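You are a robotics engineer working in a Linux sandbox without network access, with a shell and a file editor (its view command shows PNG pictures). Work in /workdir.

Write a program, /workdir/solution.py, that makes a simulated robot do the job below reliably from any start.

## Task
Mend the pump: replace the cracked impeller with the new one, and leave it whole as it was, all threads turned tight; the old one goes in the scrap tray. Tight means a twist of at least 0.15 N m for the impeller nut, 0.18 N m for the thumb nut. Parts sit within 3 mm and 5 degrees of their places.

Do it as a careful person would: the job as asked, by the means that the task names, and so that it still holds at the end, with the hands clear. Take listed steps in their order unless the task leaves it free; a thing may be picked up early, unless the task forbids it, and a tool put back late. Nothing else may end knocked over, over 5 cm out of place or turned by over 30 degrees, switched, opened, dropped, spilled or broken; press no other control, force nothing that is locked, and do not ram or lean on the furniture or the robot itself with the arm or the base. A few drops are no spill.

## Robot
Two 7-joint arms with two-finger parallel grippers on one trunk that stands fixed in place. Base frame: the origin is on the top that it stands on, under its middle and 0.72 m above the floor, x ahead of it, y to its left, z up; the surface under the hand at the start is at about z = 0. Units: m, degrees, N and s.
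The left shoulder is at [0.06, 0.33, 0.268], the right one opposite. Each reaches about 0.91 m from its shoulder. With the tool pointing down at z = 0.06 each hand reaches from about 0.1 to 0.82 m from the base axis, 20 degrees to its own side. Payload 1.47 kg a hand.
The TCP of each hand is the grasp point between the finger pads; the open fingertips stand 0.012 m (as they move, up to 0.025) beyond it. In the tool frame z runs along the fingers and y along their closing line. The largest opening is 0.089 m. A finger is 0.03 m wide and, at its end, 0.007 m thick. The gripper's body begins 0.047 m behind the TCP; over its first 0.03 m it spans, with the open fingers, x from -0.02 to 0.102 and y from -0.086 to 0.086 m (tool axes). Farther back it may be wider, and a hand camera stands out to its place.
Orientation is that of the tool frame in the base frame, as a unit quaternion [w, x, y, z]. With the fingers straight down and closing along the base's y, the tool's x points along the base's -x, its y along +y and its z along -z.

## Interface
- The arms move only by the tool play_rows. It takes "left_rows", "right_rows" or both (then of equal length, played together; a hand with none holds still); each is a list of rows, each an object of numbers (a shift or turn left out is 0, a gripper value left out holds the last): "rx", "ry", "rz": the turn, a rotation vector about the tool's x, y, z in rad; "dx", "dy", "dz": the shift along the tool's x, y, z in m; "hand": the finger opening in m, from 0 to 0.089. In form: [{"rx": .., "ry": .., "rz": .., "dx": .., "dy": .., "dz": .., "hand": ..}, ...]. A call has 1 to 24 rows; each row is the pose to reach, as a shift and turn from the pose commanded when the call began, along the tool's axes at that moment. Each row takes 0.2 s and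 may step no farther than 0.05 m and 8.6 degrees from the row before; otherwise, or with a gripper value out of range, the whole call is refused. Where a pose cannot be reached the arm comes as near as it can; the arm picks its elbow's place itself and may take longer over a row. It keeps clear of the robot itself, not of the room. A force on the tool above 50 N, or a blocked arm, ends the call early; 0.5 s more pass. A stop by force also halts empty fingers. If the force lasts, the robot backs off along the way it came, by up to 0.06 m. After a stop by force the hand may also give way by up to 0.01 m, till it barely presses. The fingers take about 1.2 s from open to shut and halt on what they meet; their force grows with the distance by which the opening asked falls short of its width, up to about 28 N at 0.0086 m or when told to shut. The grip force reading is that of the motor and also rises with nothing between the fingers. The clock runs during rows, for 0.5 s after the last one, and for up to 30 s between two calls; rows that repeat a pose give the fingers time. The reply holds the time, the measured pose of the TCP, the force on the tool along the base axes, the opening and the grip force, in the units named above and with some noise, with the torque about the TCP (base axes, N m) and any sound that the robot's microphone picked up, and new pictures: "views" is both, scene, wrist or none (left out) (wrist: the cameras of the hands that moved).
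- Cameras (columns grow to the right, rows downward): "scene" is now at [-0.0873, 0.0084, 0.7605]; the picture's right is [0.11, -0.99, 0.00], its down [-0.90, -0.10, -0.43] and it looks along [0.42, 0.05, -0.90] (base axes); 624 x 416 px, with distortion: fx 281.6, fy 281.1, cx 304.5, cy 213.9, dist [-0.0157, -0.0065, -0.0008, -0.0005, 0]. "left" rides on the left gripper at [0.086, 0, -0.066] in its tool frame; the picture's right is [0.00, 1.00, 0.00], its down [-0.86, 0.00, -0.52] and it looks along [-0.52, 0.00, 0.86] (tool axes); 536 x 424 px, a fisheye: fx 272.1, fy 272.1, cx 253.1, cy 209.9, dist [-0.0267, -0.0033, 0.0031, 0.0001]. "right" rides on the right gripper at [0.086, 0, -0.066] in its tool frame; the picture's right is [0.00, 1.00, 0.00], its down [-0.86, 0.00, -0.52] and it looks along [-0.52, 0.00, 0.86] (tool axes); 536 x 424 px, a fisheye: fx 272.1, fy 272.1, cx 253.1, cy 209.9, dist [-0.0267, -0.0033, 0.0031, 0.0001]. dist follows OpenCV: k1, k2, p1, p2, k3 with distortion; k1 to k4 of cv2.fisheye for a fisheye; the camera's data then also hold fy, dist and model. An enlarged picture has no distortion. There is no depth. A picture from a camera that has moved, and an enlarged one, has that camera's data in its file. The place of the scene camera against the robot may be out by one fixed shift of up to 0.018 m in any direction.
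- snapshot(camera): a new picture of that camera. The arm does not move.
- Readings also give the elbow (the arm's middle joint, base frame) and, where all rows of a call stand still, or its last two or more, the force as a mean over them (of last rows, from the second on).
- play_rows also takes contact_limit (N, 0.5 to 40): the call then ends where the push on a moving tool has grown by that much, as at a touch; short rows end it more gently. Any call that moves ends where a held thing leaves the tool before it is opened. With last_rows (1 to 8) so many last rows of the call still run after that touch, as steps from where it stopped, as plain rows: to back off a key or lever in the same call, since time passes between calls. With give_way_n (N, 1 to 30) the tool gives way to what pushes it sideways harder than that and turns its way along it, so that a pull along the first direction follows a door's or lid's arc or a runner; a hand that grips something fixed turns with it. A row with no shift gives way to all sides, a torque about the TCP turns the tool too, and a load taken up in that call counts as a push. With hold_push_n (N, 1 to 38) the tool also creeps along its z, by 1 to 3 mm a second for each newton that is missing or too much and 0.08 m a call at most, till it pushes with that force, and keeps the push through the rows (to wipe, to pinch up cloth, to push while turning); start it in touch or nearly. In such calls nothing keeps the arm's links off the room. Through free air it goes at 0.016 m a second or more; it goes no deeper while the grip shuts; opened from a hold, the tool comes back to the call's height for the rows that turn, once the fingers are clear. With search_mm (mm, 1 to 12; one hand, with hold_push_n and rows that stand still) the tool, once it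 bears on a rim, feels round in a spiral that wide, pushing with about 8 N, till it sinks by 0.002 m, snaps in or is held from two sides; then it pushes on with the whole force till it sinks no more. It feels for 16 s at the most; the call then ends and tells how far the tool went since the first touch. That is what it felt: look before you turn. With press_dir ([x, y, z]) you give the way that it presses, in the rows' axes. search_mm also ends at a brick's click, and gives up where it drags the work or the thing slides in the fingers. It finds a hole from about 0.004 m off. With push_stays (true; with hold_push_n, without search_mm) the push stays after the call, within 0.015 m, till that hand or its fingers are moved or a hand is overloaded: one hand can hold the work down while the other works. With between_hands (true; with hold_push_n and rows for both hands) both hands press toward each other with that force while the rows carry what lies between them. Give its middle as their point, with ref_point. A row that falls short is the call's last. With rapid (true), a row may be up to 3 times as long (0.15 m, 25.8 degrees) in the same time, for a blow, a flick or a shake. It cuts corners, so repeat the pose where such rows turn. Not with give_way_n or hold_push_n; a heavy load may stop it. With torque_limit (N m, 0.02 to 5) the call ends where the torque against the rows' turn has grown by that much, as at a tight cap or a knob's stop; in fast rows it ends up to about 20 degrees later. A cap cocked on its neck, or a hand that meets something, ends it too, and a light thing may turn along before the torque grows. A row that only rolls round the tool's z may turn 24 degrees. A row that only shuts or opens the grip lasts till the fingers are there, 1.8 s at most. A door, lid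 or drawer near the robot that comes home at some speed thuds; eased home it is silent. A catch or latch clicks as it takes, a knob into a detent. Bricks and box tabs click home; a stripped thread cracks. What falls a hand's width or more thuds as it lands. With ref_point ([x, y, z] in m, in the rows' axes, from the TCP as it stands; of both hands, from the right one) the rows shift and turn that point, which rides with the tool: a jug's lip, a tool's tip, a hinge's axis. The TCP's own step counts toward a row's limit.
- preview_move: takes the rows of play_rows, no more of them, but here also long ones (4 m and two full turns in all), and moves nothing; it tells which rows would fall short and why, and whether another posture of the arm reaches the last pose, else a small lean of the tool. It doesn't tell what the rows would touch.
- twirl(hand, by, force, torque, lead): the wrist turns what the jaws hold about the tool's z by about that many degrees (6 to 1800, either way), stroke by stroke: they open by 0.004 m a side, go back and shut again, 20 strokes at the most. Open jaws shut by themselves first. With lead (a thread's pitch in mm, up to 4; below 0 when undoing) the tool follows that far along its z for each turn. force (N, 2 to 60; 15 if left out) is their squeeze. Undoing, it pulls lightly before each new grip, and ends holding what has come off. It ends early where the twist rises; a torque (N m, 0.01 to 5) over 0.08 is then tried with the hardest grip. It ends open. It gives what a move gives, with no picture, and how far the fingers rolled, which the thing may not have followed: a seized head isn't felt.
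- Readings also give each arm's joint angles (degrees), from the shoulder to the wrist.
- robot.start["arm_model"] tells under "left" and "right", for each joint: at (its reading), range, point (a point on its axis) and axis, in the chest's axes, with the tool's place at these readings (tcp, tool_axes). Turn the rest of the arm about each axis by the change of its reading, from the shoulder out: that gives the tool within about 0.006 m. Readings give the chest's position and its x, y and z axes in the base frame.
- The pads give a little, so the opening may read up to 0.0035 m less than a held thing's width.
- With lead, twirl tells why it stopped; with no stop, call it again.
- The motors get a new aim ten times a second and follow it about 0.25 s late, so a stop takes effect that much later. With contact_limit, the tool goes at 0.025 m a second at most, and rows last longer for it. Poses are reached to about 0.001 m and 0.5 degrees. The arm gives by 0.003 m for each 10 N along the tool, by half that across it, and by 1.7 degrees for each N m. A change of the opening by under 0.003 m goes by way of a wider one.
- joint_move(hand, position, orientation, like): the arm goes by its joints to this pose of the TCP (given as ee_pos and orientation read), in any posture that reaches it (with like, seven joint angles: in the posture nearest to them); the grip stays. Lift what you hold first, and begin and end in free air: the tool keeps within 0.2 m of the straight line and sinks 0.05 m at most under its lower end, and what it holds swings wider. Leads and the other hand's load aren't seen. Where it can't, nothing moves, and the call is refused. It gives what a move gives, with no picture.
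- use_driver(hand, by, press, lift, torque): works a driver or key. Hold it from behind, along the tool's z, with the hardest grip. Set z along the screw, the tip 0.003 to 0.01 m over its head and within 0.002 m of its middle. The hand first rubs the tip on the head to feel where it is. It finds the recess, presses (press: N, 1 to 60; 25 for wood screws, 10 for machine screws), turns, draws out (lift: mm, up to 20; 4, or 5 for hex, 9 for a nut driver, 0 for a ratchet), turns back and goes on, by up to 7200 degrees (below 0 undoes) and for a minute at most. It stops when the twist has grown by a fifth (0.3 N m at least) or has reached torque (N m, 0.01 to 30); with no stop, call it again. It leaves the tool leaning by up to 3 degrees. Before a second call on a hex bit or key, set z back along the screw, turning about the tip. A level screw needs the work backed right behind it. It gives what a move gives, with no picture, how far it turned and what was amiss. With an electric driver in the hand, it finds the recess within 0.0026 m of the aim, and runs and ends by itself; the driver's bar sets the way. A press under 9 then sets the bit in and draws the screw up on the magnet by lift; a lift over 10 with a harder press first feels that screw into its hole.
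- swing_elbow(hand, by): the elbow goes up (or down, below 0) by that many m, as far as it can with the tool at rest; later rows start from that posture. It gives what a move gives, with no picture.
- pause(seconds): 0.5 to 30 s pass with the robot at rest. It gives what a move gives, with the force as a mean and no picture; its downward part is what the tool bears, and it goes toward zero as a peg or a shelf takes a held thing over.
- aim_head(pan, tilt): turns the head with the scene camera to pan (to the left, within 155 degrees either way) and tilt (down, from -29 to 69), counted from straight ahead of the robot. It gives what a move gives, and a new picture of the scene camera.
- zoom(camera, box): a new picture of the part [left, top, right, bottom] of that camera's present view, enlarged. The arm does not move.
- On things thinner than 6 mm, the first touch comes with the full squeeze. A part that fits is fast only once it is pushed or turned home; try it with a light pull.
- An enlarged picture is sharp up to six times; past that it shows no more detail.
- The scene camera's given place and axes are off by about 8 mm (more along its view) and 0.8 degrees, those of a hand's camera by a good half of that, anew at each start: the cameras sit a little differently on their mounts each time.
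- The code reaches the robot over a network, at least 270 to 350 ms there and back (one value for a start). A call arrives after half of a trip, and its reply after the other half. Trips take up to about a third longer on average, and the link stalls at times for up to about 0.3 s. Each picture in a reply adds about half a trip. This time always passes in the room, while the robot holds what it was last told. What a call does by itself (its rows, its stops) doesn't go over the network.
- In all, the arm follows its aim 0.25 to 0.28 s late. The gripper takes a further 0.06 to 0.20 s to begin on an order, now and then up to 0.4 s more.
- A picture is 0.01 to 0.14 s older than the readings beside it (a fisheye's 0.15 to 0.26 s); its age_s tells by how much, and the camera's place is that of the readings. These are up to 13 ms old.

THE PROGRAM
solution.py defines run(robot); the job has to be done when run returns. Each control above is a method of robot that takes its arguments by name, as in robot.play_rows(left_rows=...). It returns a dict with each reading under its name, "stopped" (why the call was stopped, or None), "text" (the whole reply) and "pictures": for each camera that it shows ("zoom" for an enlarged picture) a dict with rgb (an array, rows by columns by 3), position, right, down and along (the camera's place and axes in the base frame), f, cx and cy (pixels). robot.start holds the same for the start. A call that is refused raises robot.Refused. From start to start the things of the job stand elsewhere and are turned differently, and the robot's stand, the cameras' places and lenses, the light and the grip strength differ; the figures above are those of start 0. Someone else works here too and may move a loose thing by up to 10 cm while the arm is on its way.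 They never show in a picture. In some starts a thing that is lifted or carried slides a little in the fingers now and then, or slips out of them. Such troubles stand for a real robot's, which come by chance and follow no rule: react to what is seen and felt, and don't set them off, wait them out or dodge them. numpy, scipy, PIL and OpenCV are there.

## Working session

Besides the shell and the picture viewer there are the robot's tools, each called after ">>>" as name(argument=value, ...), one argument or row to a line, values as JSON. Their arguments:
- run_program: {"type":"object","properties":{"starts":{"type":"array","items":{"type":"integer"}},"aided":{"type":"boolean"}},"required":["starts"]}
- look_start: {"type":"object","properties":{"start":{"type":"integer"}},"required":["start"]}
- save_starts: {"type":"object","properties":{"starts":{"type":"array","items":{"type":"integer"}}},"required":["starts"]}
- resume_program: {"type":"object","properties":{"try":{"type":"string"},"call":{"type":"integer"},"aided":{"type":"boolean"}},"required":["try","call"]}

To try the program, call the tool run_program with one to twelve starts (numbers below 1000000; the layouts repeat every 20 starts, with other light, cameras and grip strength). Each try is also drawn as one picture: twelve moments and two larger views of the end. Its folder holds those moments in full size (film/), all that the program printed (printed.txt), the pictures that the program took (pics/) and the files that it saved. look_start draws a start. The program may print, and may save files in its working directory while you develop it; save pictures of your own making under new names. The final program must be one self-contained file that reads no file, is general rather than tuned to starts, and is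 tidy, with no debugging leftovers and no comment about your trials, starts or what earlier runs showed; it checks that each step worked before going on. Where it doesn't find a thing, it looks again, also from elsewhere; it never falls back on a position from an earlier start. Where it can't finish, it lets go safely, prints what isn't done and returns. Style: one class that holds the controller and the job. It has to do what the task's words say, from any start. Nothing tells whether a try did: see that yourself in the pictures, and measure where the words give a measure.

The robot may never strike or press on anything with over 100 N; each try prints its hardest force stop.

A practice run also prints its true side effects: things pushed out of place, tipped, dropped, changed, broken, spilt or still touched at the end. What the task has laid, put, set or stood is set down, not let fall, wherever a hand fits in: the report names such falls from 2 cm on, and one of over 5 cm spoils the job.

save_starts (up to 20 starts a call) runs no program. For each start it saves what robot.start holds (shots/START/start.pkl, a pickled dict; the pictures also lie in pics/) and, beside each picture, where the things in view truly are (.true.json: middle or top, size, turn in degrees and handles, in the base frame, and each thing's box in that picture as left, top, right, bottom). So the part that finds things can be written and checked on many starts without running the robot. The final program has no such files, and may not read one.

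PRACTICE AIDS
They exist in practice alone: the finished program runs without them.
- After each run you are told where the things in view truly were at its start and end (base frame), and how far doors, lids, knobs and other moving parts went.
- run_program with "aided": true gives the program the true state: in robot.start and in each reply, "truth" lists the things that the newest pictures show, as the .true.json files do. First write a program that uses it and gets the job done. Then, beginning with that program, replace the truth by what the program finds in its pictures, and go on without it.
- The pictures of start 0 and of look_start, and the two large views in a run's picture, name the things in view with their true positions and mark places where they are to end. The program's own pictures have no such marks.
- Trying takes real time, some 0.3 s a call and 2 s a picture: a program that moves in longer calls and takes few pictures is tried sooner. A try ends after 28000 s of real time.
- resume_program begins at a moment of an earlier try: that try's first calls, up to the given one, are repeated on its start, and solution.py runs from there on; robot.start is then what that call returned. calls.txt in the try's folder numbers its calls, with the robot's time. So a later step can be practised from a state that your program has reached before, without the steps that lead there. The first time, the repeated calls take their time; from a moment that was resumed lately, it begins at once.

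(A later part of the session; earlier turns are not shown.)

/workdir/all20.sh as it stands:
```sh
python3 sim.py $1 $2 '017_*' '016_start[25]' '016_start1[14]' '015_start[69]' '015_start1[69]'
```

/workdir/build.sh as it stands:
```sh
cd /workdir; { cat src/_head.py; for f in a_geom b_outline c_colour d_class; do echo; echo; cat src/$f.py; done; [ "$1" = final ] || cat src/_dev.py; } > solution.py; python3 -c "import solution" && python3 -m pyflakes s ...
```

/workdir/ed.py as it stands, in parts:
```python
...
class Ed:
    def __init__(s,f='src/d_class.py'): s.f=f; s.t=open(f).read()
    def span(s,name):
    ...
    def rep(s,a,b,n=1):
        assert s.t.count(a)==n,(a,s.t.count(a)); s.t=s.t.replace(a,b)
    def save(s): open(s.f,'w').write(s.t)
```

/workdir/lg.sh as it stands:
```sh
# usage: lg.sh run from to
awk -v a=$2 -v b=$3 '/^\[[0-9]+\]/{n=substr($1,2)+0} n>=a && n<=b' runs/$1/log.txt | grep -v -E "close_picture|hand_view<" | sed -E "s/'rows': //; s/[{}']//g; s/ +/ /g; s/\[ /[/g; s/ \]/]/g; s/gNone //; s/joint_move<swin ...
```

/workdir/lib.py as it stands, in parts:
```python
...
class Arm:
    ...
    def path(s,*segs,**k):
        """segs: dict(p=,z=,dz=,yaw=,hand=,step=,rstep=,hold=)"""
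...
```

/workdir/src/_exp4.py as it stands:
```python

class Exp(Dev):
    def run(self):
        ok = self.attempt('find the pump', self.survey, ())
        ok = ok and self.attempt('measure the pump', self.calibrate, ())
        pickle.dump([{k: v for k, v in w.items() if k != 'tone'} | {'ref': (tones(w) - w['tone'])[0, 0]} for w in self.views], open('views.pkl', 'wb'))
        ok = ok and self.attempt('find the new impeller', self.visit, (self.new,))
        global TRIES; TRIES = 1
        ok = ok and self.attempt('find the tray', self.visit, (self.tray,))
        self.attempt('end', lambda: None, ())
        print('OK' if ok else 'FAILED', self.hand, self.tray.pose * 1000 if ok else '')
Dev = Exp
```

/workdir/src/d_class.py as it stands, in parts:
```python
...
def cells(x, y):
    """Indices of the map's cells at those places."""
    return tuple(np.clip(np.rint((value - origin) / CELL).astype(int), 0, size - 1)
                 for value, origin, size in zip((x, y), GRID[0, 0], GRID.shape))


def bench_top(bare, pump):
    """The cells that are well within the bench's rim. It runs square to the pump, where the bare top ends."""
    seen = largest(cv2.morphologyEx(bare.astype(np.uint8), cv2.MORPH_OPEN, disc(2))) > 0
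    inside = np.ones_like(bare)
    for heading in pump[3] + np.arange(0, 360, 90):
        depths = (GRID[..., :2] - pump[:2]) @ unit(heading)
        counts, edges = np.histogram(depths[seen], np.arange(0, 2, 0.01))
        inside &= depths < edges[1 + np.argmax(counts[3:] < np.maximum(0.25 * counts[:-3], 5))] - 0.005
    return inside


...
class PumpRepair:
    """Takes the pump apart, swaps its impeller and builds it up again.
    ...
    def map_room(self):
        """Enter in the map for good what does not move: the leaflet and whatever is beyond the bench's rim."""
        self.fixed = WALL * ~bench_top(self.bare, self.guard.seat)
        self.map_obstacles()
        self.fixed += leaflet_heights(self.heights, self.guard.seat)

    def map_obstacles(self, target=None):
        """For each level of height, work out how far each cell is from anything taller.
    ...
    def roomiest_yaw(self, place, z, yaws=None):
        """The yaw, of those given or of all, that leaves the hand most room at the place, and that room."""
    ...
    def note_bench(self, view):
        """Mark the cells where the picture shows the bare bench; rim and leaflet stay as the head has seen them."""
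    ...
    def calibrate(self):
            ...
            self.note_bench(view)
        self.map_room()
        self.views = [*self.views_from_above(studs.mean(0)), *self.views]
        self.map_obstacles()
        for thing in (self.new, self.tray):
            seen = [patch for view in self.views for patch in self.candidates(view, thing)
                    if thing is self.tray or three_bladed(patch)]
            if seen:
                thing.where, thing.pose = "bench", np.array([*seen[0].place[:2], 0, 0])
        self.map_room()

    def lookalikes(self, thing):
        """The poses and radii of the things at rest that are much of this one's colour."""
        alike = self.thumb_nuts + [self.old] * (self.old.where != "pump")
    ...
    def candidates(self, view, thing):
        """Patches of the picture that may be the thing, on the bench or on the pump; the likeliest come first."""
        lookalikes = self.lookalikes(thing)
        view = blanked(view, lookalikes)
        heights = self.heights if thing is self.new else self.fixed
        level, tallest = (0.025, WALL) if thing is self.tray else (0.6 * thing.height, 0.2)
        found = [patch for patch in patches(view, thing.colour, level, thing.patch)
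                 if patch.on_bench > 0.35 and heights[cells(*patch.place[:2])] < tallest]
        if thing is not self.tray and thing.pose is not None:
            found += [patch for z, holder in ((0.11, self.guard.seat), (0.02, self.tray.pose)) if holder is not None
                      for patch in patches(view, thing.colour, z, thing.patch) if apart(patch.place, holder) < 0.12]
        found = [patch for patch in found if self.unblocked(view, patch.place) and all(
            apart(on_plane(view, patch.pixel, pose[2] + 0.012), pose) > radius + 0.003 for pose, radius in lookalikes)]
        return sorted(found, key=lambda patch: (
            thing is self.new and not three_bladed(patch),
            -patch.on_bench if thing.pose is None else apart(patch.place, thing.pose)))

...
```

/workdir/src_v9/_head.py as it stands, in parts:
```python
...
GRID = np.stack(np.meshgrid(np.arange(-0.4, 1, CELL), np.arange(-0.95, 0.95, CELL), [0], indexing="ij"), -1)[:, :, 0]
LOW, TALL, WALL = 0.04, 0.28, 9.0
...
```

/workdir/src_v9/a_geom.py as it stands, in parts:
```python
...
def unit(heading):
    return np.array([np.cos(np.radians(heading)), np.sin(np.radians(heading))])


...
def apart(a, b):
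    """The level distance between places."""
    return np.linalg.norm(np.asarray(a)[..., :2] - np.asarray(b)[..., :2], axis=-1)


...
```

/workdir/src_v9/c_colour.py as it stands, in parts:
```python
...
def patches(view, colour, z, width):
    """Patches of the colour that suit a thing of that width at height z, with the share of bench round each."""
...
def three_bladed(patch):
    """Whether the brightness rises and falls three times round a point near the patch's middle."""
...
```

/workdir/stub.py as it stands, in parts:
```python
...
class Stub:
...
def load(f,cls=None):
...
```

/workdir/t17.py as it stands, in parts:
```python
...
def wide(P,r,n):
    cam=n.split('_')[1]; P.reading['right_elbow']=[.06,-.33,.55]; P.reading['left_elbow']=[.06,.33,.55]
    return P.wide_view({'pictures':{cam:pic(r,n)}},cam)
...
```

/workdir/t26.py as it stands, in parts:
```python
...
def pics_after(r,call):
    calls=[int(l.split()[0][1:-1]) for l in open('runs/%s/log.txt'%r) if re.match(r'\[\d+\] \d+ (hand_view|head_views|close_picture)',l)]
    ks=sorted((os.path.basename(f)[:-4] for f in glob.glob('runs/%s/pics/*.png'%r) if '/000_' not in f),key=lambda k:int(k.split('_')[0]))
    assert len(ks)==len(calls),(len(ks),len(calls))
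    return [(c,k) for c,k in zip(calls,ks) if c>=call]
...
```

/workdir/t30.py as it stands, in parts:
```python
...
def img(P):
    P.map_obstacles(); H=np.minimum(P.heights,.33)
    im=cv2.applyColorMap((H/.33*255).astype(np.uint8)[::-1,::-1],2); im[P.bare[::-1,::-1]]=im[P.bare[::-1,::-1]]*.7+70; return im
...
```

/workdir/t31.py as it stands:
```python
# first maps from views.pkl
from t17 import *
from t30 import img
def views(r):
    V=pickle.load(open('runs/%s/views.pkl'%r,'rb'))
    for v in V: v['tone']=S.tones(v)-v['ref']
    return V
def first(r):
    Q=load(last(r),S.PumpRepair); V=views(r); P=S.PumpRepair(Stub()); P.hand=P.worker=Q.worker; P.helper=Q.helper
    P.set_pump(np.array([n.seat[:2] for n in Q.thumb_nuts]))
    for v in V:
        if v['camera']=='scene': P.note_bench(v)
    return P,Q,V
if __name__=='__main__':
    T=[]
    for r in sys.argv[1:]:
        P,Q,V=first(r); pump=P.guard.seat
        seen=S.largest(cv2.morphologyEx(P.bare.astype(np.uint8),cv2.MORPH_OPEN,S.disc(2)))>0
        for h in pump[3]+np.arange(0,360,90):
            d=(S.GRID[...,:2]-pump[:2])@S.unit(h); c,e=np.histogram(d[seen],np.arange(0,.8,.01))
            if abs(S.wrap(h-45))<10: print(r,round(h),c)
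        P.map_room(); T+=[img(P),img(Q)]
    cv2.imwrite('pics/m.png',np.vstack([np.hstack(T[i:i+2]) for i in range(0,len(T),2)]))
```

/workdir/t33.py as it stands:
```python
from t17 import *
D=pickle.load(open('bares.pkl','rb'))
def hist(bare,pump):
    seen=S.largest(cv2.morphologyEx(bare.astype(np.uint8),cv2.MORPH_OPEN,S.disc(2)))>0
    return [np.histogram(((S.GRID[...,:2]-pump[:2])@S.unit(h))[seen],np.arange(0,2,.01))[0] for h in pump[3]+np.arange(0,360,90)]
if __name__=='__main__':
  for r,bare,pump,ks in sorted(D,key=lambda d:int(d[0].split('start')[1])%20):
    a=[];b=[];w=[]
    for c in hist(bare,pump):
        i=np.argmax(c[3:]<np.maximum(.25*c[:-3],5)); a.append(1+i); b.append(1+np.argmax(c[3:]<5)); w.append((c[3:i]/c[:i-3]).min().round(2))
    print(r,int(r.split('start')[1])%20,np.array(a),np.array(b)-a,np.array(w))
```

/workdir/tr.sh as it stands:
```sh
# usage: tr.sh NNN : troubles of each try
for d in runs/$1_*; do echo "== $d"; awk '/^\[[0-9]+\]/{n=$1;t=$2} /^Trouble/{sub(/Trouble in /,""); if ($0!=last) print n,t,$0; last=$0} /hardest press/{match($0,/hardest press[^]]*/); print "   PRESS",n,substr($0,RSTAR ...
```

View /workdir/pics/m.png

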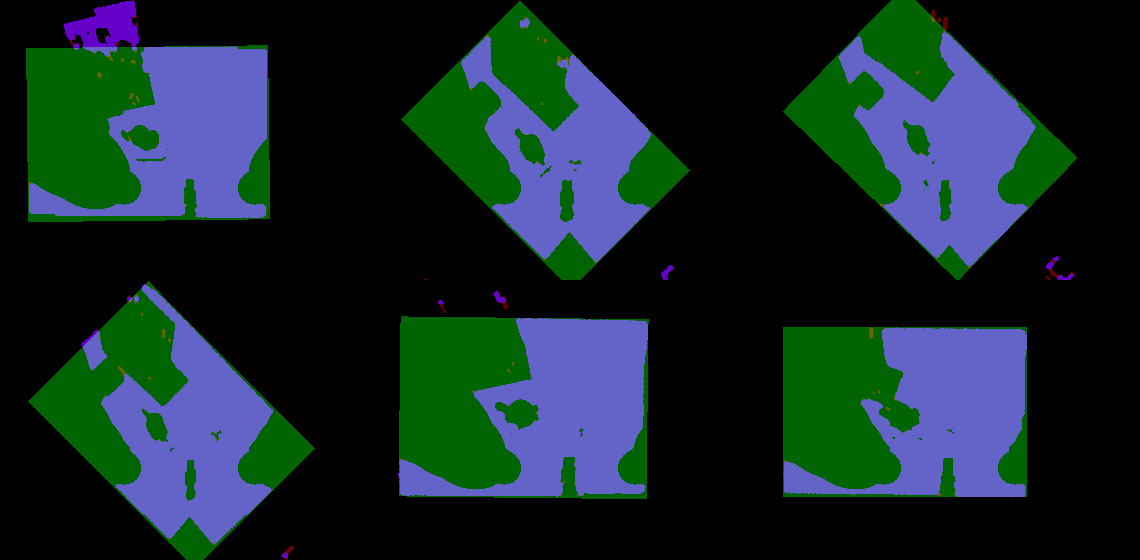

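```bash
cd /workdir && cat > t36.py <<'E'
from t33 import *
from multiprocessing import Pool
import os
def one(d):
    r,bare,pump,ks=d; P=S.PumpRepair(Stub()); P.bare=bare; tray=pump[:2]+.38*S.unit(pump[3]); out=[];n=0
    fs=[os.path.basename(f)[:-4] for f in sorted(glob.glob('runs/%s/pics/*.png'%r)) if '/000_' not in f and 'zoom' not in f]
    for k in fs[:6]+fs[6::4][:25]:
        v=wide(P,r,k); n+=1
        for p in S.patches(v,'orange',.025,.135):
            if p.on_bench>.2 and S.apart(p.place,tray)>.15: out.append((r,k,p.place[:2].round(2).tolist(),round(float(p.on_bench),2)))
    return n,out
if __name__=='__main__':
    with Pool(8) as p: R=p.map(one,D)
    print(sum(r[0] for r in R)); [print(*o) for r in R for o in r[1]]
E
time python3 t36.py | head -50
```

```text
1443
real	0m13.935s
user	0m24.643s
sys	0m2.227s
```

```bash
cd /workdir && python3 - <<'E'
from ed import Ed
e=Ed('src/d_class.py')
e.rep('''def bench_top(bare, pump):
    """The cells that are well within the bench's rim. It runs square to the pump, where the bare top ends."""
''','''def bench_top(bare, pump, tray):
    """The cells well within the bench's rim. It runs square to the pump, past the tray, where the bare top ends."""
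''')
e.rep('''        counts, edges = np.histogram(depths[seen], np.arange(0, 2, 0.01))
        inside &= depths < edges[1 + np.argmax(counts[3:] < np.maximum(0.25 * counts[:-3], 5))] - 0.005
''','''        least = 0 if tray is None else max(depths[cells(*tray[:2])] + 0.16, 0)
        counts, edges = np.histogram(depths[seen], np.arange(least, 2, 0.01))
        inside &= depths < edges[np.argmax(counts < 5)] - 0.028
''')
e.rep("bench_top(self.bare, self.guard.seat)","bench_top(self.bare, self.guard.seat, self.tray.pose)")
e.rep("(0.025, WALL) if thing is self.tray","(0.025, np.inf) if thing is self.tray")
e.rep('''np.array([*seen[0].place[:2], 0, 0])
        self.map_room()
''','''np.array([*seen[0].place[:2], 0, 0])
        self.map_room()
        for view in self.views:
            self.note_bench(view)
''')
e.save()
E
bash build.sh; cat t15.py; python3 - <<'E'
L=open('/workdir/runs/029_start509/calls.txt').read().split('\n')
i=[k for k,l in enumerate(L) if 'snapshot' in l and k>240][0]; print(L[i-14:i+3])
import glob,json
for f in sorted(glob.glob('/workdir/runs/029_start509/pics/2[4-9]*.json'))[:14]: print(f.split('/')[-1],json.load(open(f))['position'])
E
```

```text
1679 solution.py
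# slip events: where the hand was, where the part was next seen
import re,glob,sys
for d in sorted(sum([glob.glob('runs/%s_*'%a) for a in sys.argv[1:]],[])):
    L=open(d+'/log.txt').read().split('\n'); lifts=sum('back_off<take' in l or ('lift<back_off' in l and i and ('grasp<pick_up' in L[i-1] or 'draw_out' in L[i-1] or 'on_thread' in L[i-1])) for i,l in enumerate(L)); print(d[5:],'lifts',lifts)
    for i,l in enumerate(L):
        if l.startswith('Trouble') and 'no longer' in l:
            P=[(m.group(1),m.group(2),m.group(3)) for m in (re.search(r'^\[\d+\] (\d+) (\S+) .*?[lr] \[([^\]]*)\] yaw',x) for x in L[max(i-4,0):i]) if m and 'feel' not in m.group(2)]
            nx=next((x for x in L[i:i+80] if 'LIE' in x),''); m=re.search(r'foot \[(.*?)\] lean (\d+)',nx)
            f=lambda s:','.join('%d'%float(v) for v in s.split())
            print('    ',l.split("'")[1][:24].ljust(24),' -> '.join(f(p[2]) for p in P[-2:]),P[-1][1][:9],'| lands',m and f(m.group(1)),m and m.group(2))
['258 628.9 s zoom', '259 630.7 s play_rows', '260 634.4 s joint_move', '261 636.2 s joint_move', '262 637.5 s joint_move', '263 637.9 s zoom', '264 639.9 s play_rows', '265 644.2 s play_rows', '266 645.8 s play_rows', '267 647.8 s play_rows', '268 649.3 s joint_move', '269 653.9 s joint_move', '270 655.3 s pause', '271 657.2 s play_rows', '272 657.6 s snapshot', '273 662.4 s joint_move', '274 662.7 s snapshot']
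243_zoom.json [0.2771, 0.2622, 0.2703]
247_zoom.json [0.2861, 0.0332, 0.1765]
255_zoom.json [0.1759, 0.1283, 0.2741]
286_zoom.json [0.2391, 0.2717, 0.2748]
290_zoom.json [0.4455, 0.1863, 0.2211]
297_zoom.json [0.3029, 0.245, 0.3401]
```

```bash
cd /workdir && python3 t15.py 022 023 024 028 | grep -v "lifts" ; grep -h "left the tool" runs/028_*/log.txt | cut -c1-330 | head -8; ls runs/029_start509/pics | grep -E "^3[0-3].*png" | tr '\n' ' '; python3 - <<'E'
import glob,json
for f in sorted(glob.glob('/workdir/runs/029_start509/pics/3[0-1]*.json'))[:5]: j=json.load(open(f)); print(f.split('/')[-1],j['position'],j['along'])
E
```

```text
     fit the far thumb nut    421,130,46 -> 421,131,176 joint_mov | lands 557,270,13 90
     take off the guard       239,200,197 -> 239,199,276 move<lift | lands 240,200,73 0
     take off the near thumb  220,-110,176 -> 220,-110,176 joint_mov | lands 215,-156,19 180
     fit the far thumb nut    321,-30,157 -> 295,206,206 joint_mov | lands 324,91,0 0
     fit the guard            161,30,113 -> 161,30,114 joint_mov | lands 161,29,0 1
     take off the guard       204,148,277 -> 203,148,276 joint_mov | lands 184,327,86 162
     take off the guard       240,184,197 -> 240,184,197 move<lift | lands 240,184,73 0
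     fit the near thumb nut   319,10,27 -> 321,11,116 move<lift | lands 326,6,0 0
     fit the guard            319,-29,155 -> 340,-135,182 joint_mov | lands 388,-102,0 0
[273] 658 joint_move<swing_to<travel  r [ 340.6 -135.3  182.8] yaw 52 F [0.2, -0.8, 0.1] Tz -0.02 gap 0.1 q [ 33 -22   0 146   1  55 -18] stopped (right hand): the held thing left the tool; the commanded pose is now the measured one 
301_zoom.png 307_zoom.png 316_right.png 318_right.png 320_right.png 323_right.png 326_scene.png 327_scene.png 328_scene.png 332_right.png 336_right.png 338_right.png 301_zoom.json [0.3033, 0.2449, 0.2744] [-0.3664, -0.3631, -0.8566]
307_zoom.json [0.2278, -0.0721, 0.1769] [-0.1564, 0.4939, -0.8553]
316_right.json [0.1549, 0.1695, 0.2639] [0.276, -0.4375, -0.8559]
318_right.json [0.2593, 0.0318, 0.4864] [-0.3453, 0.3881, -0.8545]
```

```bash
cd /workdir && cat > t37.py <<'E'
from t31 import *
T=[]
for r,cut in (('030_start507',0),('030_start507',.3),('030_start519',0),('030_start519',.22),('030_start515',0),('030_start512',.33)):
    P,Q,V=first(r); pump=P.guard.seat; d=(S.GRID[...,:2]-pump[:2])@S.unit(pump[3])
    if cut: P.bare[np.abs(d-cut)<.02]=False
    P.map_room(); P.views=V
    for v in V:
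        if v['camera']!='scene': P.note_bench(v)
    P.map_obstacles()
    for thing in (P.new,P.tray):
        seen=[p for v in V for p in P.candidates(v,thing) if thing is P.tray or S.three_bladed(p)]
        thing.where,thing.pose='bench',np.array([*seen[0].place[:2],0,0])
    P.map_room()
    for v in V: P.note_bench(v)
    T.append(img(P)); P.hand=P.helper; P.map_obstacles(P.tray); print(r,cut,P.tray.pose,P.roomiest_yaw(P.tray.pose,.11),P.roomiest_yaw(P.tray.pose,.048))
cv2.imwrite('pics/m.png',np.vstack([np.hstack(T[:3]),np.hstack(T[3:])]))
E
python3 t37.py
```

```text
030_start507 0 [0.482 0.401 0.    0.   ] (np.float64(29.52584464642088), np.float64(0.039906994044780736)) (np.float64(29.52584464642088), np.float64(0.039906994044780736))
030_start507 0.3 [0.482 0.401 0.    0.   ] (np.float64(89.52584464642088), np.float64(0.042937994539737706)) (np.float64(89.52584464642088), np.float64(0.042937994539737706))
030_start519 0 [0.257 0.572 0.    0.   ] (np.float64(50.76920118225258), np.float64(0.1119689917564392)) (np.float64(50.76920118225258), np.float64(0.03393798291683197))
030_start519 0.22 [0.257 0.572 0.    0.   ] (np.float64(50.76920118225258), np.float64(0.03999999761581421)) (np.float64(50.76920118225258), np.float64(0.03393798291683197))
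030_start515 0 [ 0.473 -0.481  0.     0.   ] (np.float64(-20.06148432275279), np.float64(0.11898446679115296)) (np.float64(-20.06148432275279), np.float64(0.11898446679115296))
030_start512 0.33 [0.517 0.365 0.    0.   ] (np.float64(4.37414984959219), np.float64(0.04198448956012726)) (np.float64(4.37414984959219), np.float64(0.04198448956012726))
```

View /workdir/pics/m.png

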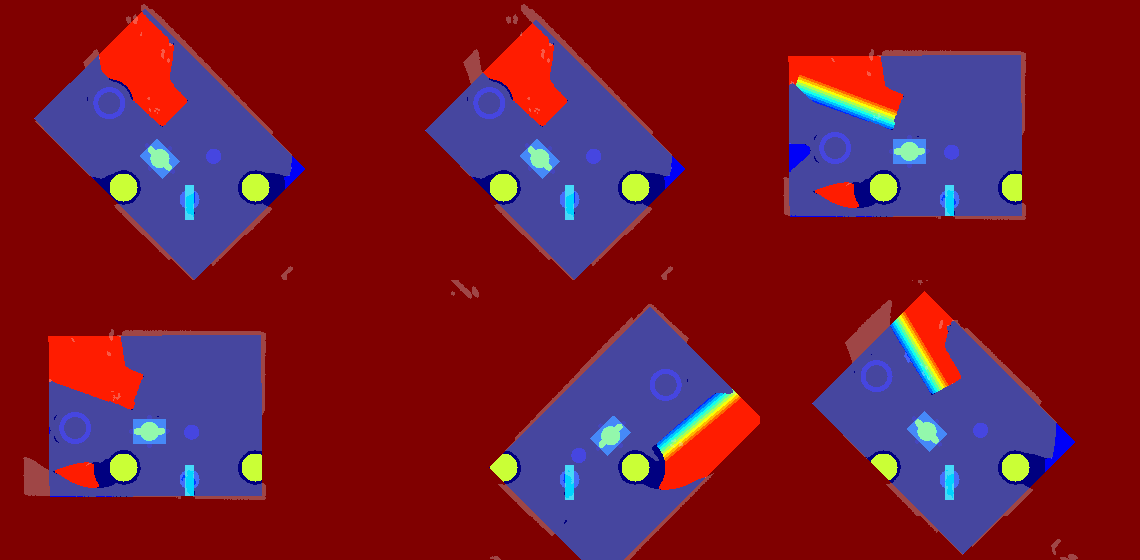

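```bash
cd /workdir && bash build.sh && bash all20.sh 0 1 2>&1 | tail -4
```

```text
1679 solution.py
017_start4 1700 OK 50 z0.27 [300, 300, 300] {}
017_start7 1800 OK 50 z0.27 [300, 300, 300] {}
017_start8 1900 OK 49 z0.27 [300, 300, 300] {}
20 of 20 drops 0
```

>>> run_program(
  starts=[506,507,521,522,523,524,528,533,534,535,536,539],
)

```text
start 506: the program ran to its end; ended at 869 s after 358 calls; force stops 0; side effects: none; picture: runs/031_start506/film.png
truly, at the start (base frame, m): new impeller middle [0.069, 0.087, 0.015], turned -98.0 degrees; impeller guard middle [0.24, 0.113, 0.117], turned -135.0 degrees; impeller nut middle [0.24, 0.113, 0.12], turned -135.0 degrees; thumb nut middle [0.285, 0.158, 0.149], turned -135.0 degrees; thumb nut middle [0.196, 0.069, 0.149], turned -135.0 degrees; cracked impeller middle [0.239, 0.111, 0.095], turned -135.0 degrees; pump scrap top [0.52, 0.371, 0.004], turned -135.0 degrees
truly, at the end (base frame, m): new impeller middle [0.239, 0.112, 0.095], turned -135.0 degrees; impeller guard middle [0.241, 0.113, 0.116], turned -135.0 degrees; impeller nut middle [0.24, 0.113, 0.12], turned 90.0 degrees; thumb nut middle [0.285, 0.158, 0.149], turned 78.0 degrees; thumb nut middle [0.196, 0.069, 0.149], turned 85.0 degrees; cracked impeller middle [0.524, 0.374, 0.019], turned 5.0 degrees; pump scrap top [0.52, 0.371, 0.004], turned -135.0 degrees
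The pump is mended. troubles 0

start 507: the program ran to its end; ended at 897 s after 370 calls; force stops 0; side effects: none; picture: runs/031_start507/film.png
truly, at the start (base frame, m): new impeller middle [0.22, -0.13, 0.015], turned -46.0 degrees; impeller guard middle [0.205, 0.148, 0.117], turned -135.0 degrees; impeller nut middle [0.205, 0.148, 0.12], turned -135.0 degrees; thumb nut middle [0.25, 0.193, 0.149], turned -135.0 degrees; thumb nut middle [0.161, 0.104, 0.149], turned -135.0 degrees; cracked impeller middle [0.203, 0.147, 0.095], turned -135.0 degrees; pump scrap top [0.484, 0.407, 0.004], turned -135.0 degrees; scrap tray middle [0.484, 0.407, 0.015], turned -135.0 degrees; leaflet middle [0.564, 0.222, 0.133], turned -133.0 degrees
truly, at the end (base frame, m): new impeller middle [0.207, 0.148, 0.095], turned -12.0 degrees; impeller guard middle [0.206, 0.149, 0.116], turned -135.0 degrees; impeller nut middle [0.205, 0.148, 0.12], turned 75.0 degrees; thumb nut middle [0.25, 0.193, 0.149], turned -65.0 degrees; thumb nut middle [0.161, 0.104, 0.149], turned 84.0 degrees; cracked impeller middle [0.49, 0.408, 0.019], turned 30.0 degrees; pump scrap top [0.484, 0.407, 0.004], turned -135.0 degrees
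The pump is mended. troubles 0

start 521: the program ran to its end; ended at 1224 s after 526 calls; force stops 0; side effects: none; picture: runs/031_start521/film.png
truly, at the start (base frame, m): new impeller middle [0.204, -0.136, 0.015], turned -175.0 degrees; impeller guard middle [0.17, 0.113, 0.117], turned -135.0 degrees; impeller nut middle [0.17, 0.113, 0.12], turned -135.0 degrees; thumb nut middle [0.214, 0.158, 0.149], turned -135.0 degrees; thumb nut middle [0.125, 0.069, 0.149], turned -135.0 degrees; cracked impeller middle [0.168, 0.111, 0.095], turned -135.0 degrees; pump scrap top [0.449, 0.371, 0.004], turned -135.0 degrees; leaflet middle [0.559, 0.14, 0.133], turned -145.0 degrees; scrap tray middle [0.449, 0.371, 0.015], turned -135.0 degrees
truly, at the end (base frame, m): new impeller middle [0.169, 0.116, 0.095], turned 105.0 degrees; impeller guard middle [0.169, 0.113, 0.116], turned -135.0 degrees; impeller nut middle [0.17, 0.113, 0.12], turned -100.0 degrees; thumb nut middle [0.214, 0.158, 0.149], turned 122.0 degrees; thumb nut middle [0.125, 0.069, 0.149], turned 177.0 degrees; cracked impeller middle [0.456, 0.372, 0.019], turned 6.0 degrees; pump scrap top [0.449, 0.371, 0.004], turned -135.0 degrees
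The pump is mended. troubles 3

start 522: the program ran to its end; ended at 864 s after 347 calls; force stops 0; side effects: none; picture: runs/031_start522/film.png
truly, at the start (base frame, m): new impeller middle [0.246, -0.156, 0.015], turned 35.0 degrees; impeller guard middle [0.24, 0.113, 0.117], turned -135.0 degrees; impeller nut middle [0.24, 0.113, 0.12], turned -135.0 degrees; thumb nut middle [0.285, 0.158, 0.149], turned -135.0 degrees; thumb nut middle [0.196, 0.069, 0.149], turned -135.0 degrees; cracked impeller middle [0.239, 0.111, 0.095], turned -135.0 degrees; pump scrap top [0.52, 0.371, 0.004], turned -135.0 degrees
truly, at the end (base frame, m): new impeller middle [0.24, 0.115, 0.095], turned 104.0 degrees; impeller guard middle [0.241, 0.113, 0.116], turned -135.0 degrees; impeller nut middle [0.24, 0.113, 0.12], turned -91.0 degrees; thumb nut middle [0.285, 0.158, 0.149], turned 82.0 degrees; thumb nut middle [0.196, 0.069, 0.149], turned 84.0 degrees; cracked impeller middle [0.524, 0.375, 0.019], turned 5.0 degrees; pump scrap top [0.52, 0.371, 0.004], turned -135.0 degrees
The pump is mended. troubles 0

start 523: the program ran to its end; ended at 841 s after 340 calls; force stops 0; side effects: none; picture: runs/031_start523/film.png
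truly, at the start (base frame, m): new impeller middle [0.245, -0.116, 0.015], turned -5.0 degrees; impeller guard middle [0.276, 0.148, 0.117], turned -135.0 degrees; impeller nut middle [0.276, 0.148, 0.12], turned -135.0 degrees; thumb nut middle [0.32, 0.193, 0.149], turned -135.0 degrees; thumb nut middle [0.231, 0.104, 0.149], turned -135.0 degrees; cracked impeller middle [0.274, 0.147, 0.095], turned -135.0 degrees; pump scrap top [0.555, 0.407, 0.004], turned -135.0 degrees; scrap tray middle [0.555, 0.407, 0.015], turned -135.0 degrees; leaflet middle [0.64, 0.053, 0.133], turned -118.0 degrees
truly, at the end (base frame, m): new impeller middle [0.279, 0.148, 0.095], turned -14.0 degrees; impeller guard middle [0.276, 0.149, 0.116], turned -135.0 degrees; impeller nut middle [0.276, 0.148, 0.12], turned -110.0 degrees; thumb nut middle [0.32, 0.193, 0.149], turned 91.0 degrees; thumb nut middle [0.231, 0.104, 0.149], turned 84.0 degrees; cracked impeller middle [0.548, 0.405, 0.019], turned -171.0 degrees; pump scrap top [0.555, 0.407, 0.004], turned -135.0 degrees
The pump is mended. troubles 0

start 524: the program ran to its end; ended at 909 s after 366 calls; force stops 0; side effects: none; picture: runs/031_start524/film.png
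truly, at the start (base frame, m): new impeller middle [0.19, -0.071, 0.015], turned -165.0 degrees; impeller guard middle [0.24, 0.184, 0.117], turned -135.0 degrees; impeller nut middle [0.24, 0.184, 0.12], turned -135.0 degrees; thumb nut middle [0.285, 0.228, 0.149], turned -135.0 degrees; thumb nut middle [0.196, 0.139, 0.149], turned -135.0 degrees; cracked impeller middle [0.239, 0.182, 0.095], turned -135.0 degrees; pump scrap top [0.52, 0.442, 0.004], turned -135.0 degrees; scrap tray middle [0.52, 0.442, 0.015], turned -135.0 degrees; leaflet middle [0.591, 0.145, 0.133], turned -137.0 degrees
truly, at the end (base frame, m): new impeller middle [0.239, 0.182, 0.095], turned -135.0 degrees; impeller guard middle [0.241, 0.185, 0.116], turned -135.0 degrees; impeller nut middle [0.24, 0.184, 0.12], turned 146.0 degrees; thumb nut middle [0.285, 0.228, 0.149], turned -148.0 degrees; thumb nut middle [0.196, 0.139, 0.149], turned 67.0 degrees; cracked impeller middle [0.518, 0.439, 0.019], turned -167.0 degrees; pump scrap top [0.52, 0.442, 0.004], turned -135.0 degrees
The pump is mended. troubles 1

start 528: the program ran to its end; ended at 880 s after 346 calls; force stops 0; side effects: none; picture: runs/031_start528/film.png
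truly, at the start (base frame, m): new impeller middle [0.174, -0.038, 0.015], turned 56.0 degrees; impeller guard middle [0.205, 0.148, 0.117], turned -135.0 degrees; impeller nut middle [0.205, 0.148, 0.12], turned -135.0 degrees; thumb nut middle [0.25, 0.193, 0.149], turned -135.0 degrees; thumb nut middle [0.161, 0.104, 0.149], turned -135.0 degrees; cracked impeller middle [0.203, 0.147, 0.095], turned -135.0 degrees; pump scrap top [0.484, 0.407, 0.004], turned -135.0 degrees; scrap tray middle [0.484, 0.407, 0.015], turned -135.0 degrees; leaflet middle [0.553, 0.152, 0.133], turned -135.0 degrees
truly, at the end (base frame, m): new impeller middle [0.208, 0.147, 0.095], turned -15.0 degrees; impeller guard middle [0.204, 0.148, 0.116], turned -135.0 degrees; impeller nut middle [0.205, 0.148, 0.12], turned 108.0 degrees; thumb nut middle [0.25, 0.193, 0.149], turned 7.0 degrees; thumb nut middle [0.161, 0.104, 0.149], turned -70.0 degrees; cracked impeller middle [0.495, 0.403, 0.019], turned 9.0 degrees; pump scrap top [0.484, 0.407, 0.004], turned -135.0 degrees
The pump is mended. troubles 0

start 533: the program ran to its end; ended at 1416 s after 628 calls; force stops 0; side effects: none; picture: runs/031_start533/film.png
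truly, at the start (base frame, m): new impeller middle [0.177, -0.036, 0.015], turned -21.0 degrees; impeller guard middle [0.19, 0.15, 0.117], turned -90.0 degrees; impeller nut middle [0.19, 0.15, 0.12], turned -90.0 degrees; thumb nut middle [0.19, 0.213, 0.149], turned -90.0 degrees; thumb nut middle [0.19, 0.087, 0.149], turned -90.0 degrees; cracked impeller middle [0.19, 0.147, 0.095], turned -90.0 degrees; pump scrap top [0.205, 0.53, 0.004], turned -90.0 degrees; leaflet middle [0.471, 0.455, 0.133], turned -75.0 degrees; scrap tray middle [0.205, 0.53, 0.015], turned -90.0 degrees
truly, at the end (base frame, m): new impeller middle [0.192, 0.152, 0.095], turned 31.0 degrees; impeller guard middle [0.19, 0.151, 0.116], turned 90.0 degrees; impeller nut middle [0.19, 0.15, 0.12], turned -55.0 degrees; thumb nut middle [0.19, 0.213, 0.149], turned -70.0 degrees; thumb nut middle [0.19, 0.087, 0.149], turned -139.0 degrees; cracked impeller middle [0.205, 0.536, 0.019], turned 55.0 degrees; pump scrap top [0.205, 0.53, 0.004], turned -90.0 degrees
The pump is mended. troubles 4

start 534: the program ran to its end; ended at 898 s after 386 calls; force stops 0; side effects: none; picture: runs/031_start534/film.png
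truly, at the start (base frame, m): new impeller middle [0.023, -0.112, 0.015], turned -54.0 degrees; impeller guard middle [0.17, 0.042, 0.117], turned -135.0 degrees; impeller nut middle [0.17, 0.042, 0.12], turned -135.0 degrees; thumb nut middle [0.214, 0.087, 0.149], turned -135.0 degrees; thumb nut middle [0.125, -0.002, 0.149], turned -135.0 degrees; cracked impeller middle [0.168, 0.041, 0.095], turned -135.0 degrees; pump scrap top [0.449, 0.301, 0.004], turned -135.0 degrees; leaflet middle [0.616, 0.093, 0.133], turned -141.0 degrees; scrap tray middle [0.449, 0.301, 0.015], turned -135.0 degrees
truly, at the end (base frame, m): new impeller middle [0.169, 0.045, 0.095], turned 106.0 degrees; impeller guard middle [0.169, 0.042, 0.116], turned -135.0 degrees; impeller nut middle [0.17, 0.042, 0.12], turned 97.0 degrees; thumb nut middle [0.214, 0.087, 0.149], turned -173.0 degrees; thumb nut middle [0.125, -0.002, 0.149], turned -15.0 degrees; cracked impeller middle [0.455, 0.301, 0.019], turned -4.0 degrees; pump scrap top [0.449, 0.301, 0.004], turned -135.0 degrees
The pump is mended. troubles 1

start 535: the program ran to its end; ended at 1038 s after 413 calls; force stops 0; side effects: none; picture: runs/031_start535/film.png
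truly, at the start (base frame, m): new impeller middle [0.121, -0.04, 0.015], turned 117.0 degrees; impeller guard middle [0.219, -0.205, 0.117], turned 135.0 degrees; impeller nut middle [0.219, -0.205, 0.12], turned 135.0 degrees; thumb nut middle [0.264, -0.25, 0.149], turned 135.0 degrees; thumb nut middle [0.175, -0.161, 0.149], turned 135.0 degrees; cracked impeller middle [0.217, -0.203, 0.095], turned 135.0 degrees; pump scrap top [0.477, -0.484, 0.004], turned 135.0 degrees; scrap tray middle [0.477, -0.484, 0.015], turned 135.0 degrees; leaflet middle [0.223, -0.627, 0.133], turned 131.0 degrees
truly, at the end (base frame, m): new impeller middle [0.221, -0.205, 0.095], turned 14.0 degrees; impeller guard middle [0.219, -0.205, 0.116], turned 135.0 degrees; impeller nut middle [0.219, -0.205, 0.12], turned 84.0 degrees; thumb nut middle [0.264, -0.25, 0.149], turned 36.0 degrees; thumb nut middle [0.175, -0.161, 0.149], turned 9.0 degrees; cracked impeller middle [0.479, -0.486, 0.019], turned -59.0 degrees; pump scrap top [0.477, -0.484, 0.004], turned 135.0 degrees
The pump is mended. troubles 1

start 536: the program ran to its end; ended at 898 s after 356 calls; force stops 0; side effects: none; picture: runs/031_start536/film.png
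truly, at the start (base frame, m): new impeller middle [0.27, 0.284, 0.015], turned 9.0 degrees; impeller guard middle [0.17, 0.113, 0.117], turned -135.0 degrees; impeller nut middle [0.17, 0.113, 0.12], turned -135.0 degrees; thumb nut middle [0.214, 0.158, 0.149], turned -135.0 degrees; thumb nut middle [0.125, 0.069, 0.149], turned -135.0 degrees; cracked impeller middle [0.168, 0.111, 0.095], turned -135.0 degrees; pump scrap top [0.449, 0.371, 0.004], turned -135.0 degrees; leaflet middle [0.488, 0.09, 0.133], turned -148.0 degrees; scrap tray middle [0.449, 0.371, 0.015], turned -135.0 degrees
truly, at the end (base frame, m): new impeller middle [0.172, 0.112, 0.095], turned -16.0 degrees; impeller guard middle [0.169, 0.114, 0.116], turned -135.0 degrees; impeller nut middle [0.17, 0.113, 0.12], turned 157.0 degrees; thumb nut middle [0.214, 0.158, 0.149], turned 106.0 degrees; thumb nut middle [0.125, 0.069, 0.149], turned 66.0 degrees; cracked impeller middle [0.453, 0.368, 0.019], turned 6.0 degrees; pump scrap top [0.449, 0.371, 0.004], turned -135.0 degrees
The pump is mended. troubles 0

start 539: the program ran to its end; ended at 991 s after 404 calls; force stops 0; side effects: none; picture: runs/031_start539/film.png
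truly, at the start (base frame, m): new impeller middle [0.229, -0.014, 0.015], turned -152.0 degrees; impeller guard middle [0.24, 0.2, 0.117], turned -90.0 degrees; impeller nut middle [0.24, 0.2, 0.12], turned -90.0 degrees; thumb nut middle [0.24, 0.263, 0.149], turned -90.0 degrees; thumb nut middle [0.24, 0.137, 0.149], turned -90.0 degrees; cracked impeller middle [0.24, 0.197, 0.095], turned -90.0 degrees; pump scrap top [0.255, 0.58, 0.004], turned -90.0 degrees; leaflet middle [0.503, 0.447, 0.133], turned -110.0 degrees; scrap tray middle [0.255, 0.58, 0.015], turned -90.0 degrees
truly, at the end (base frame, m): new impeller middle [0.242, 0.201, 0.095], turned 30.0 degrees; impeller guard middle [0.24, 0.2, 0.116], turned -90.0 degrees; impeller nut middle [0.24, 0.2, 0.12], turned -156.0 degrees; thumb nut middle [0.24, 0.263, 0.149], turned -72.0 degrees; thumb nut middle [0.24, 0.137, 0.149], turned 122.0 degrees; cracked impeller middle [0.259, 0.587, 0.019], turned 52.0 degrees; pump scrap top [0.255, 0.58, 0.004], turned -90.0 degrees
The pump is mended. troubles 2
```

```bash
cd /workdir; cp -r src src_v10; bash tr.sh 031; python3 t15.py 031 | grep -v lifts; cat lf.sh
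```

```text
== runs/031_start506
== runs/031_start507
== runs/031_start521
[64] 150 'take off the near thumb nut': the near thumb nut is no longer between the fingers
[183] 408 'take off the far thumb nut': the far thumb nut is no longer between the fingers
[369] 812 'fit the new impeller': the new impeller is not seen in its place on the pump
== runs/031_start522
== runs/031_start523
== runs/031_start524
[214] 513 'fit the impeller nut': the fingers did not close on the impeller nut
== runs/031_start528
== runs/031_start533
[270] 643 'fit the guard': the guard is no longer between the fingers
[405] 951 'fit the guard': the guard does not stand where a hand can get at it
[460] 1038 'fit the guard': the guard does not go home
[529] 1200 'fit the far thumb nut': the far thumb nut is no longer between the fingers
== runs/031_start534
[277] 634 'fit the guard': the guard sits badly in the fingers
== runs/031_start535
[204] 505 'put the cracked impeller in the scrap tray': the fingers did not close on the cracked impeller
== runs/031_start536
== runs/031_start539
[272] 663 'fit the guard': the guard is no longer between the fingers
     take off the near thumb  159,-49,167 -> 159,-49,119 joint_mov | lands 113,-38,13 90
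     take off the far thumb n 319,209,116 -> 319,210,42 move<lift | lands 343,269,19 180
     fit the guard            359,89,94 -> 360,90,184 move<lift | lands 490,-9,87 180
     fit the far thumb nut    340,190,27 -> 340,191,118 move<lift | lands 338,177,14 91
     fit the guard            358,-10,94 -> 358,-9,184 move<lift | lands 349,-21,0 0
     fit the guard            348,-21,93 -> 348,-22,184 move<lift | lands 359,-20,0 0
# usage: lf.sh run from to [width] : compact log
bash lg.sh $1 $2 $3 400 | sed -E 's/\((left|right) hand\): the force on the tool changed.*//; s/stopped in row/stop/; s/ Tz [-0-9.]+//; s/\[hardest press.*//; s/\[stops so far.*//; s/\((left|right) hand\)//' | grep -v hands_for | cut -c1-${4:-140}; echo
```

```bash
cd /workdir && bash lf.sh 031_start521 345 392 170
```

```text
[345] 767 JM<use r [303.5 -39.4 420.3] yaw 50 F [0.4,0.2,0.6] gap 70.1 q [49 -16 0 102 0 94 0] 
[346] 770 JM<travel r [206.7 -136.5 109.9] yaw 125 F [-0.4,-0.1,-0.6] gap 70.1 q [52 -37 0 170 0 47 -72] 
 FIT 21 impeller at [206.7 -135.6 0.2] d [0.3 0.4 0.2] [-54.3 -0.5 -0.5] q 0.82
[348] 773 grasp<pick_up 2 g0.039 [0.2 0.5 0. 0.5] r [206.5 -135.6 110.] yaw 126 F [0.1,-0.1,0.0] gap 38.8 
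[349] 776 lift<lower CL: 5,14 [0. 0. 66. -0.] r [206.3 -136.1 43.7] yaw 126 F [0.4,-0.1,-0.5] gap 38.8 
[350] 778 shut_on<grasp 1 g0 [0. 0. 0. -0.] r [206.3 -136.2 43.7] yaw 126 F [0.0,1.3,-0.6] gap 22.2 
[351] 780 lift<back_off 5 [0. 0. -90. -0.] r [206.7 -136. 134.5] yaw 126 F [-0.2,-0.5,-1.3] gap 22.2 
[352] 781 JM<travel r [206.5 -135.2 144.6] yaw 126 F [0.7,0.9,-0.5] gap 22.2 q [53 -42 0 166 0 55 -72] 
[353] 784 JM<travel r [168.8 113.1 224.2] yaw 45 F [-1.3,0.2,0.7] gap 22.2 q [72 -2 3 120 0 62 30] 
 TRUE in hand []
 FIT 22 impeller at [168.3 113.1 180.5] d [-0.5 0. 0.3] [-128.2 0.4 -0.5] q 0.57
[355] 786 line_up<slide_on 3 [0.5 0. 42. -6.7] r [169.6 113.6 182.4] yaw 39 F [-0.6,0.4,-0.1] gap 22.2 
[356] 791 lift<lower CL: 8,16 [0. 0. 63. -0.] r [169.7 113.1 123.8] yaw 39 F [-0.8,-1.0,0.8] gap 22.2 stop 16 
[357] 793 lift<back_off 6 g0.045 [0. 0. -80. -0.] r [169.7 113.1 203.7] yaw 39 F [-0.6,-0.4,-0.1] gap 45.5 
 FIT 23 impeller at [169.1 113.2 80.4] d [-0.1 -0.1 0.4] [98.4 -0.4 0.2] q 0.85
[359] 795 grasp<install 2 g0.039 [-0.5 0.1 0. 6.7] r [169.6 112.5 203.2] yaw 45 F [-0.2,0.5,-0.4] gap 38.5 
[360] 799 lift<lower CL: 5,16 [0. 0. 80. -0.] r [169. 112.9 123.5] yaw 45 F [-0.5,0.0,-0.1] gap 38.5 
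[361] 801 shut_on<grasp 1 g0 [0. 0. 0. -0.] r [168.9 112.5 123.1] yaw 45 F [-0.2,-0.4,0.7] gap 22.4 
[362] 802 install<attempt TL: 0.2,3 [0. 0. 0. 6.6] r [168.9 112.5 123.2] yaw 52 F [-0.4,-3.3,1.4] gap 22.4 
[363] 805 lift<back_off 6 g0.045 [0. 0. -80. -0.] r [168.4 113.3 203.4] yaw 52 F [0.3,0.6,1.1] gap 45.9 
 FIT 24 impeller at [169.1 113.2 80.1] d [-0. -0.1 0.1] [111.4 -0.8 0.4] q 0.84
[365] 807 JM<travel r [169. 113.2 204.1] yaw 77 F [1.0,0.6,-0.5] gap 45.9 q [68 -1 7 122 0 58 0] 
 FIT 25 impeller at [169.1 113.4 80.7] d [-0.1 0.1 0.7] [111.5 -0.6 0.2] q 0.83
[367] 810 JM<travel r [169. 113.3 204.1] yaw 52 F [0.0,0.2,-0.6] gap 45.9 q [67 -1 8 122 0 58 24] 
 FIT 26 impeller at [169.1 113.4 80.3] d [-0.1 0.1 0.3] [111.3 -0.7 0.4] q 0.84
[369] 812 JM<travel r [168.9 113.4 204.] yaw 77 F [-0.2,-0.6,0.1] gap 45.9 q [67 -1 9 122 0 58 0] 
Trouble in fit the new impeller: the new impeller is not seen in its place on the pump
[371] 816 JM<travel r [169.4 113.3 220.2] yaw 45 F [-0.1,0.2,-0.2] gap 70.4 q [66 -2 10 120 0 61 30] 
[372] 817 grasp<take_off 2 g0.039 [0. 0. 0. 0.] r [169.4 113.4 220.1] yaw 45 F [-0.8,-0.6,-0.2] gap 38.6 
[373] 822 lift<lower CL: 5,20 [0. 0. 96.2 -0.] r [169.5 112.4 123.] yaw 45 F [-0.8,0.0,1.2] gap 38.6 
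[374] 823 centre<shut_on 1 [0.2 -0.5 0. -0.] r [168.8 114.3 123.6] yaw 45 F [-0.6,0.4,0.0] gap 38.6 
[375] 824 centre<shut_on 1 [-0.3 0.6 0. -0.] r [168.6 112.8 123.2] yaw 45 F [0.5,0.7,0.6] gap 38.6 
[376] 826 shut_on<grasp 1 g0 [0. 0. 0. -0.] r [169.5 113.1 123.5] yaw 45 F [-1.0,-1.4,0.9] gap 22.7 
[377] 828 lift<draw_out CL: 14,6 [0. 0. -30. -0.] r [169.5 112.9 154.3] yaw 45 F [0.1,0.4,-0.4] gap 22.7 
[378] 830 lift<back_off 4 [0. 0. -70. -0.] r [169.5 112.3 224.2] yaw 45 F [0.4,0.4,-0.4] gap 22.7 
[379] 831 JM<travel r [168.4 113.6 224.3] yaw 45 F [-0.2,0.8,0.8] gap 22.7 q [64 -2 11 120 0 62 30] 
 TRUE in hand []
 FIT 27 impeller at [168.3 114. 180.8] d [-0.1 0.4 0.5] [103.5 -0.4 -0.1] q 0.57
[381] 833 line_up<slide_on 3 [-0.2 -0. 42. 1.5] r [168.7 113.1 181.9] yaw 46 F [0.8,0.0,0.1] gap 22.7 
[382] 838 lift<lower CL: 8,16 [0. 0. 63. -0.] r [168.9 113. 123.5] yaw 46 F [0.0,-0.4,-0.1] gap 22.7 stop 16 
[383] 840 lift<back_off 6 g0.045 [0. 0. -80. -0.] r [169.1 113. 204.1] yaw 46 F [0.1,-0.3,-0.1] gap 44.5 
 FIT 28 impeller at [168.8 113.3 80.1] d [-0.4 0. 0.1] [105.2 -0.5 0.3] q 0.79
Done: fit the new impeller
STEP fit the impeller nut call 384
[386] 845 JM<travel r [245.6 47. 240.3] yaw 30 F [0.0,-0.2,-0.6] gap 69.8 q [60 -9 2 125 0 64 32] 
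[387] 847 JM<travel r [319.5 -110.1 239.2] yaw 0 F [0.1,0.4,0.2] gap 69.8 q [39 -26 0 140 0 65 39] 
[388] 849 JM<travel r [320.1 -110. 110.2] yaw 0 F [0.1,0.3,-0.5] gap 69.8 q [38 -13 2 152 0 41 39] 
 FIT 29 cap nut at [319.9 -109.9 1.4] d [-0.2 -0.2 1.4] [-5.9 -0.3 -2.1] q 0.72
[390] 851 grasp<pick_up 2 g0.04 [-1.4 0.2 0. -0.] r [318.9 -109.9 110.1] yaw 0 F [0.7,0.7,0.3] gap 39.5 
[391] 856 lift<lower CL: 5,17 [0. 0. 82. -0.] r [318.4 -110.1 27.8] yaw 0 F [0.9,0.1,0.5] gap 39.5 
[392] 857 shut_on<grasp 1 g0 [0. 0. 0. -0.] r [318.3 -110.1 28.] yaw 0 F [0.7,-0.6,-0.4] gap 25.0 
```

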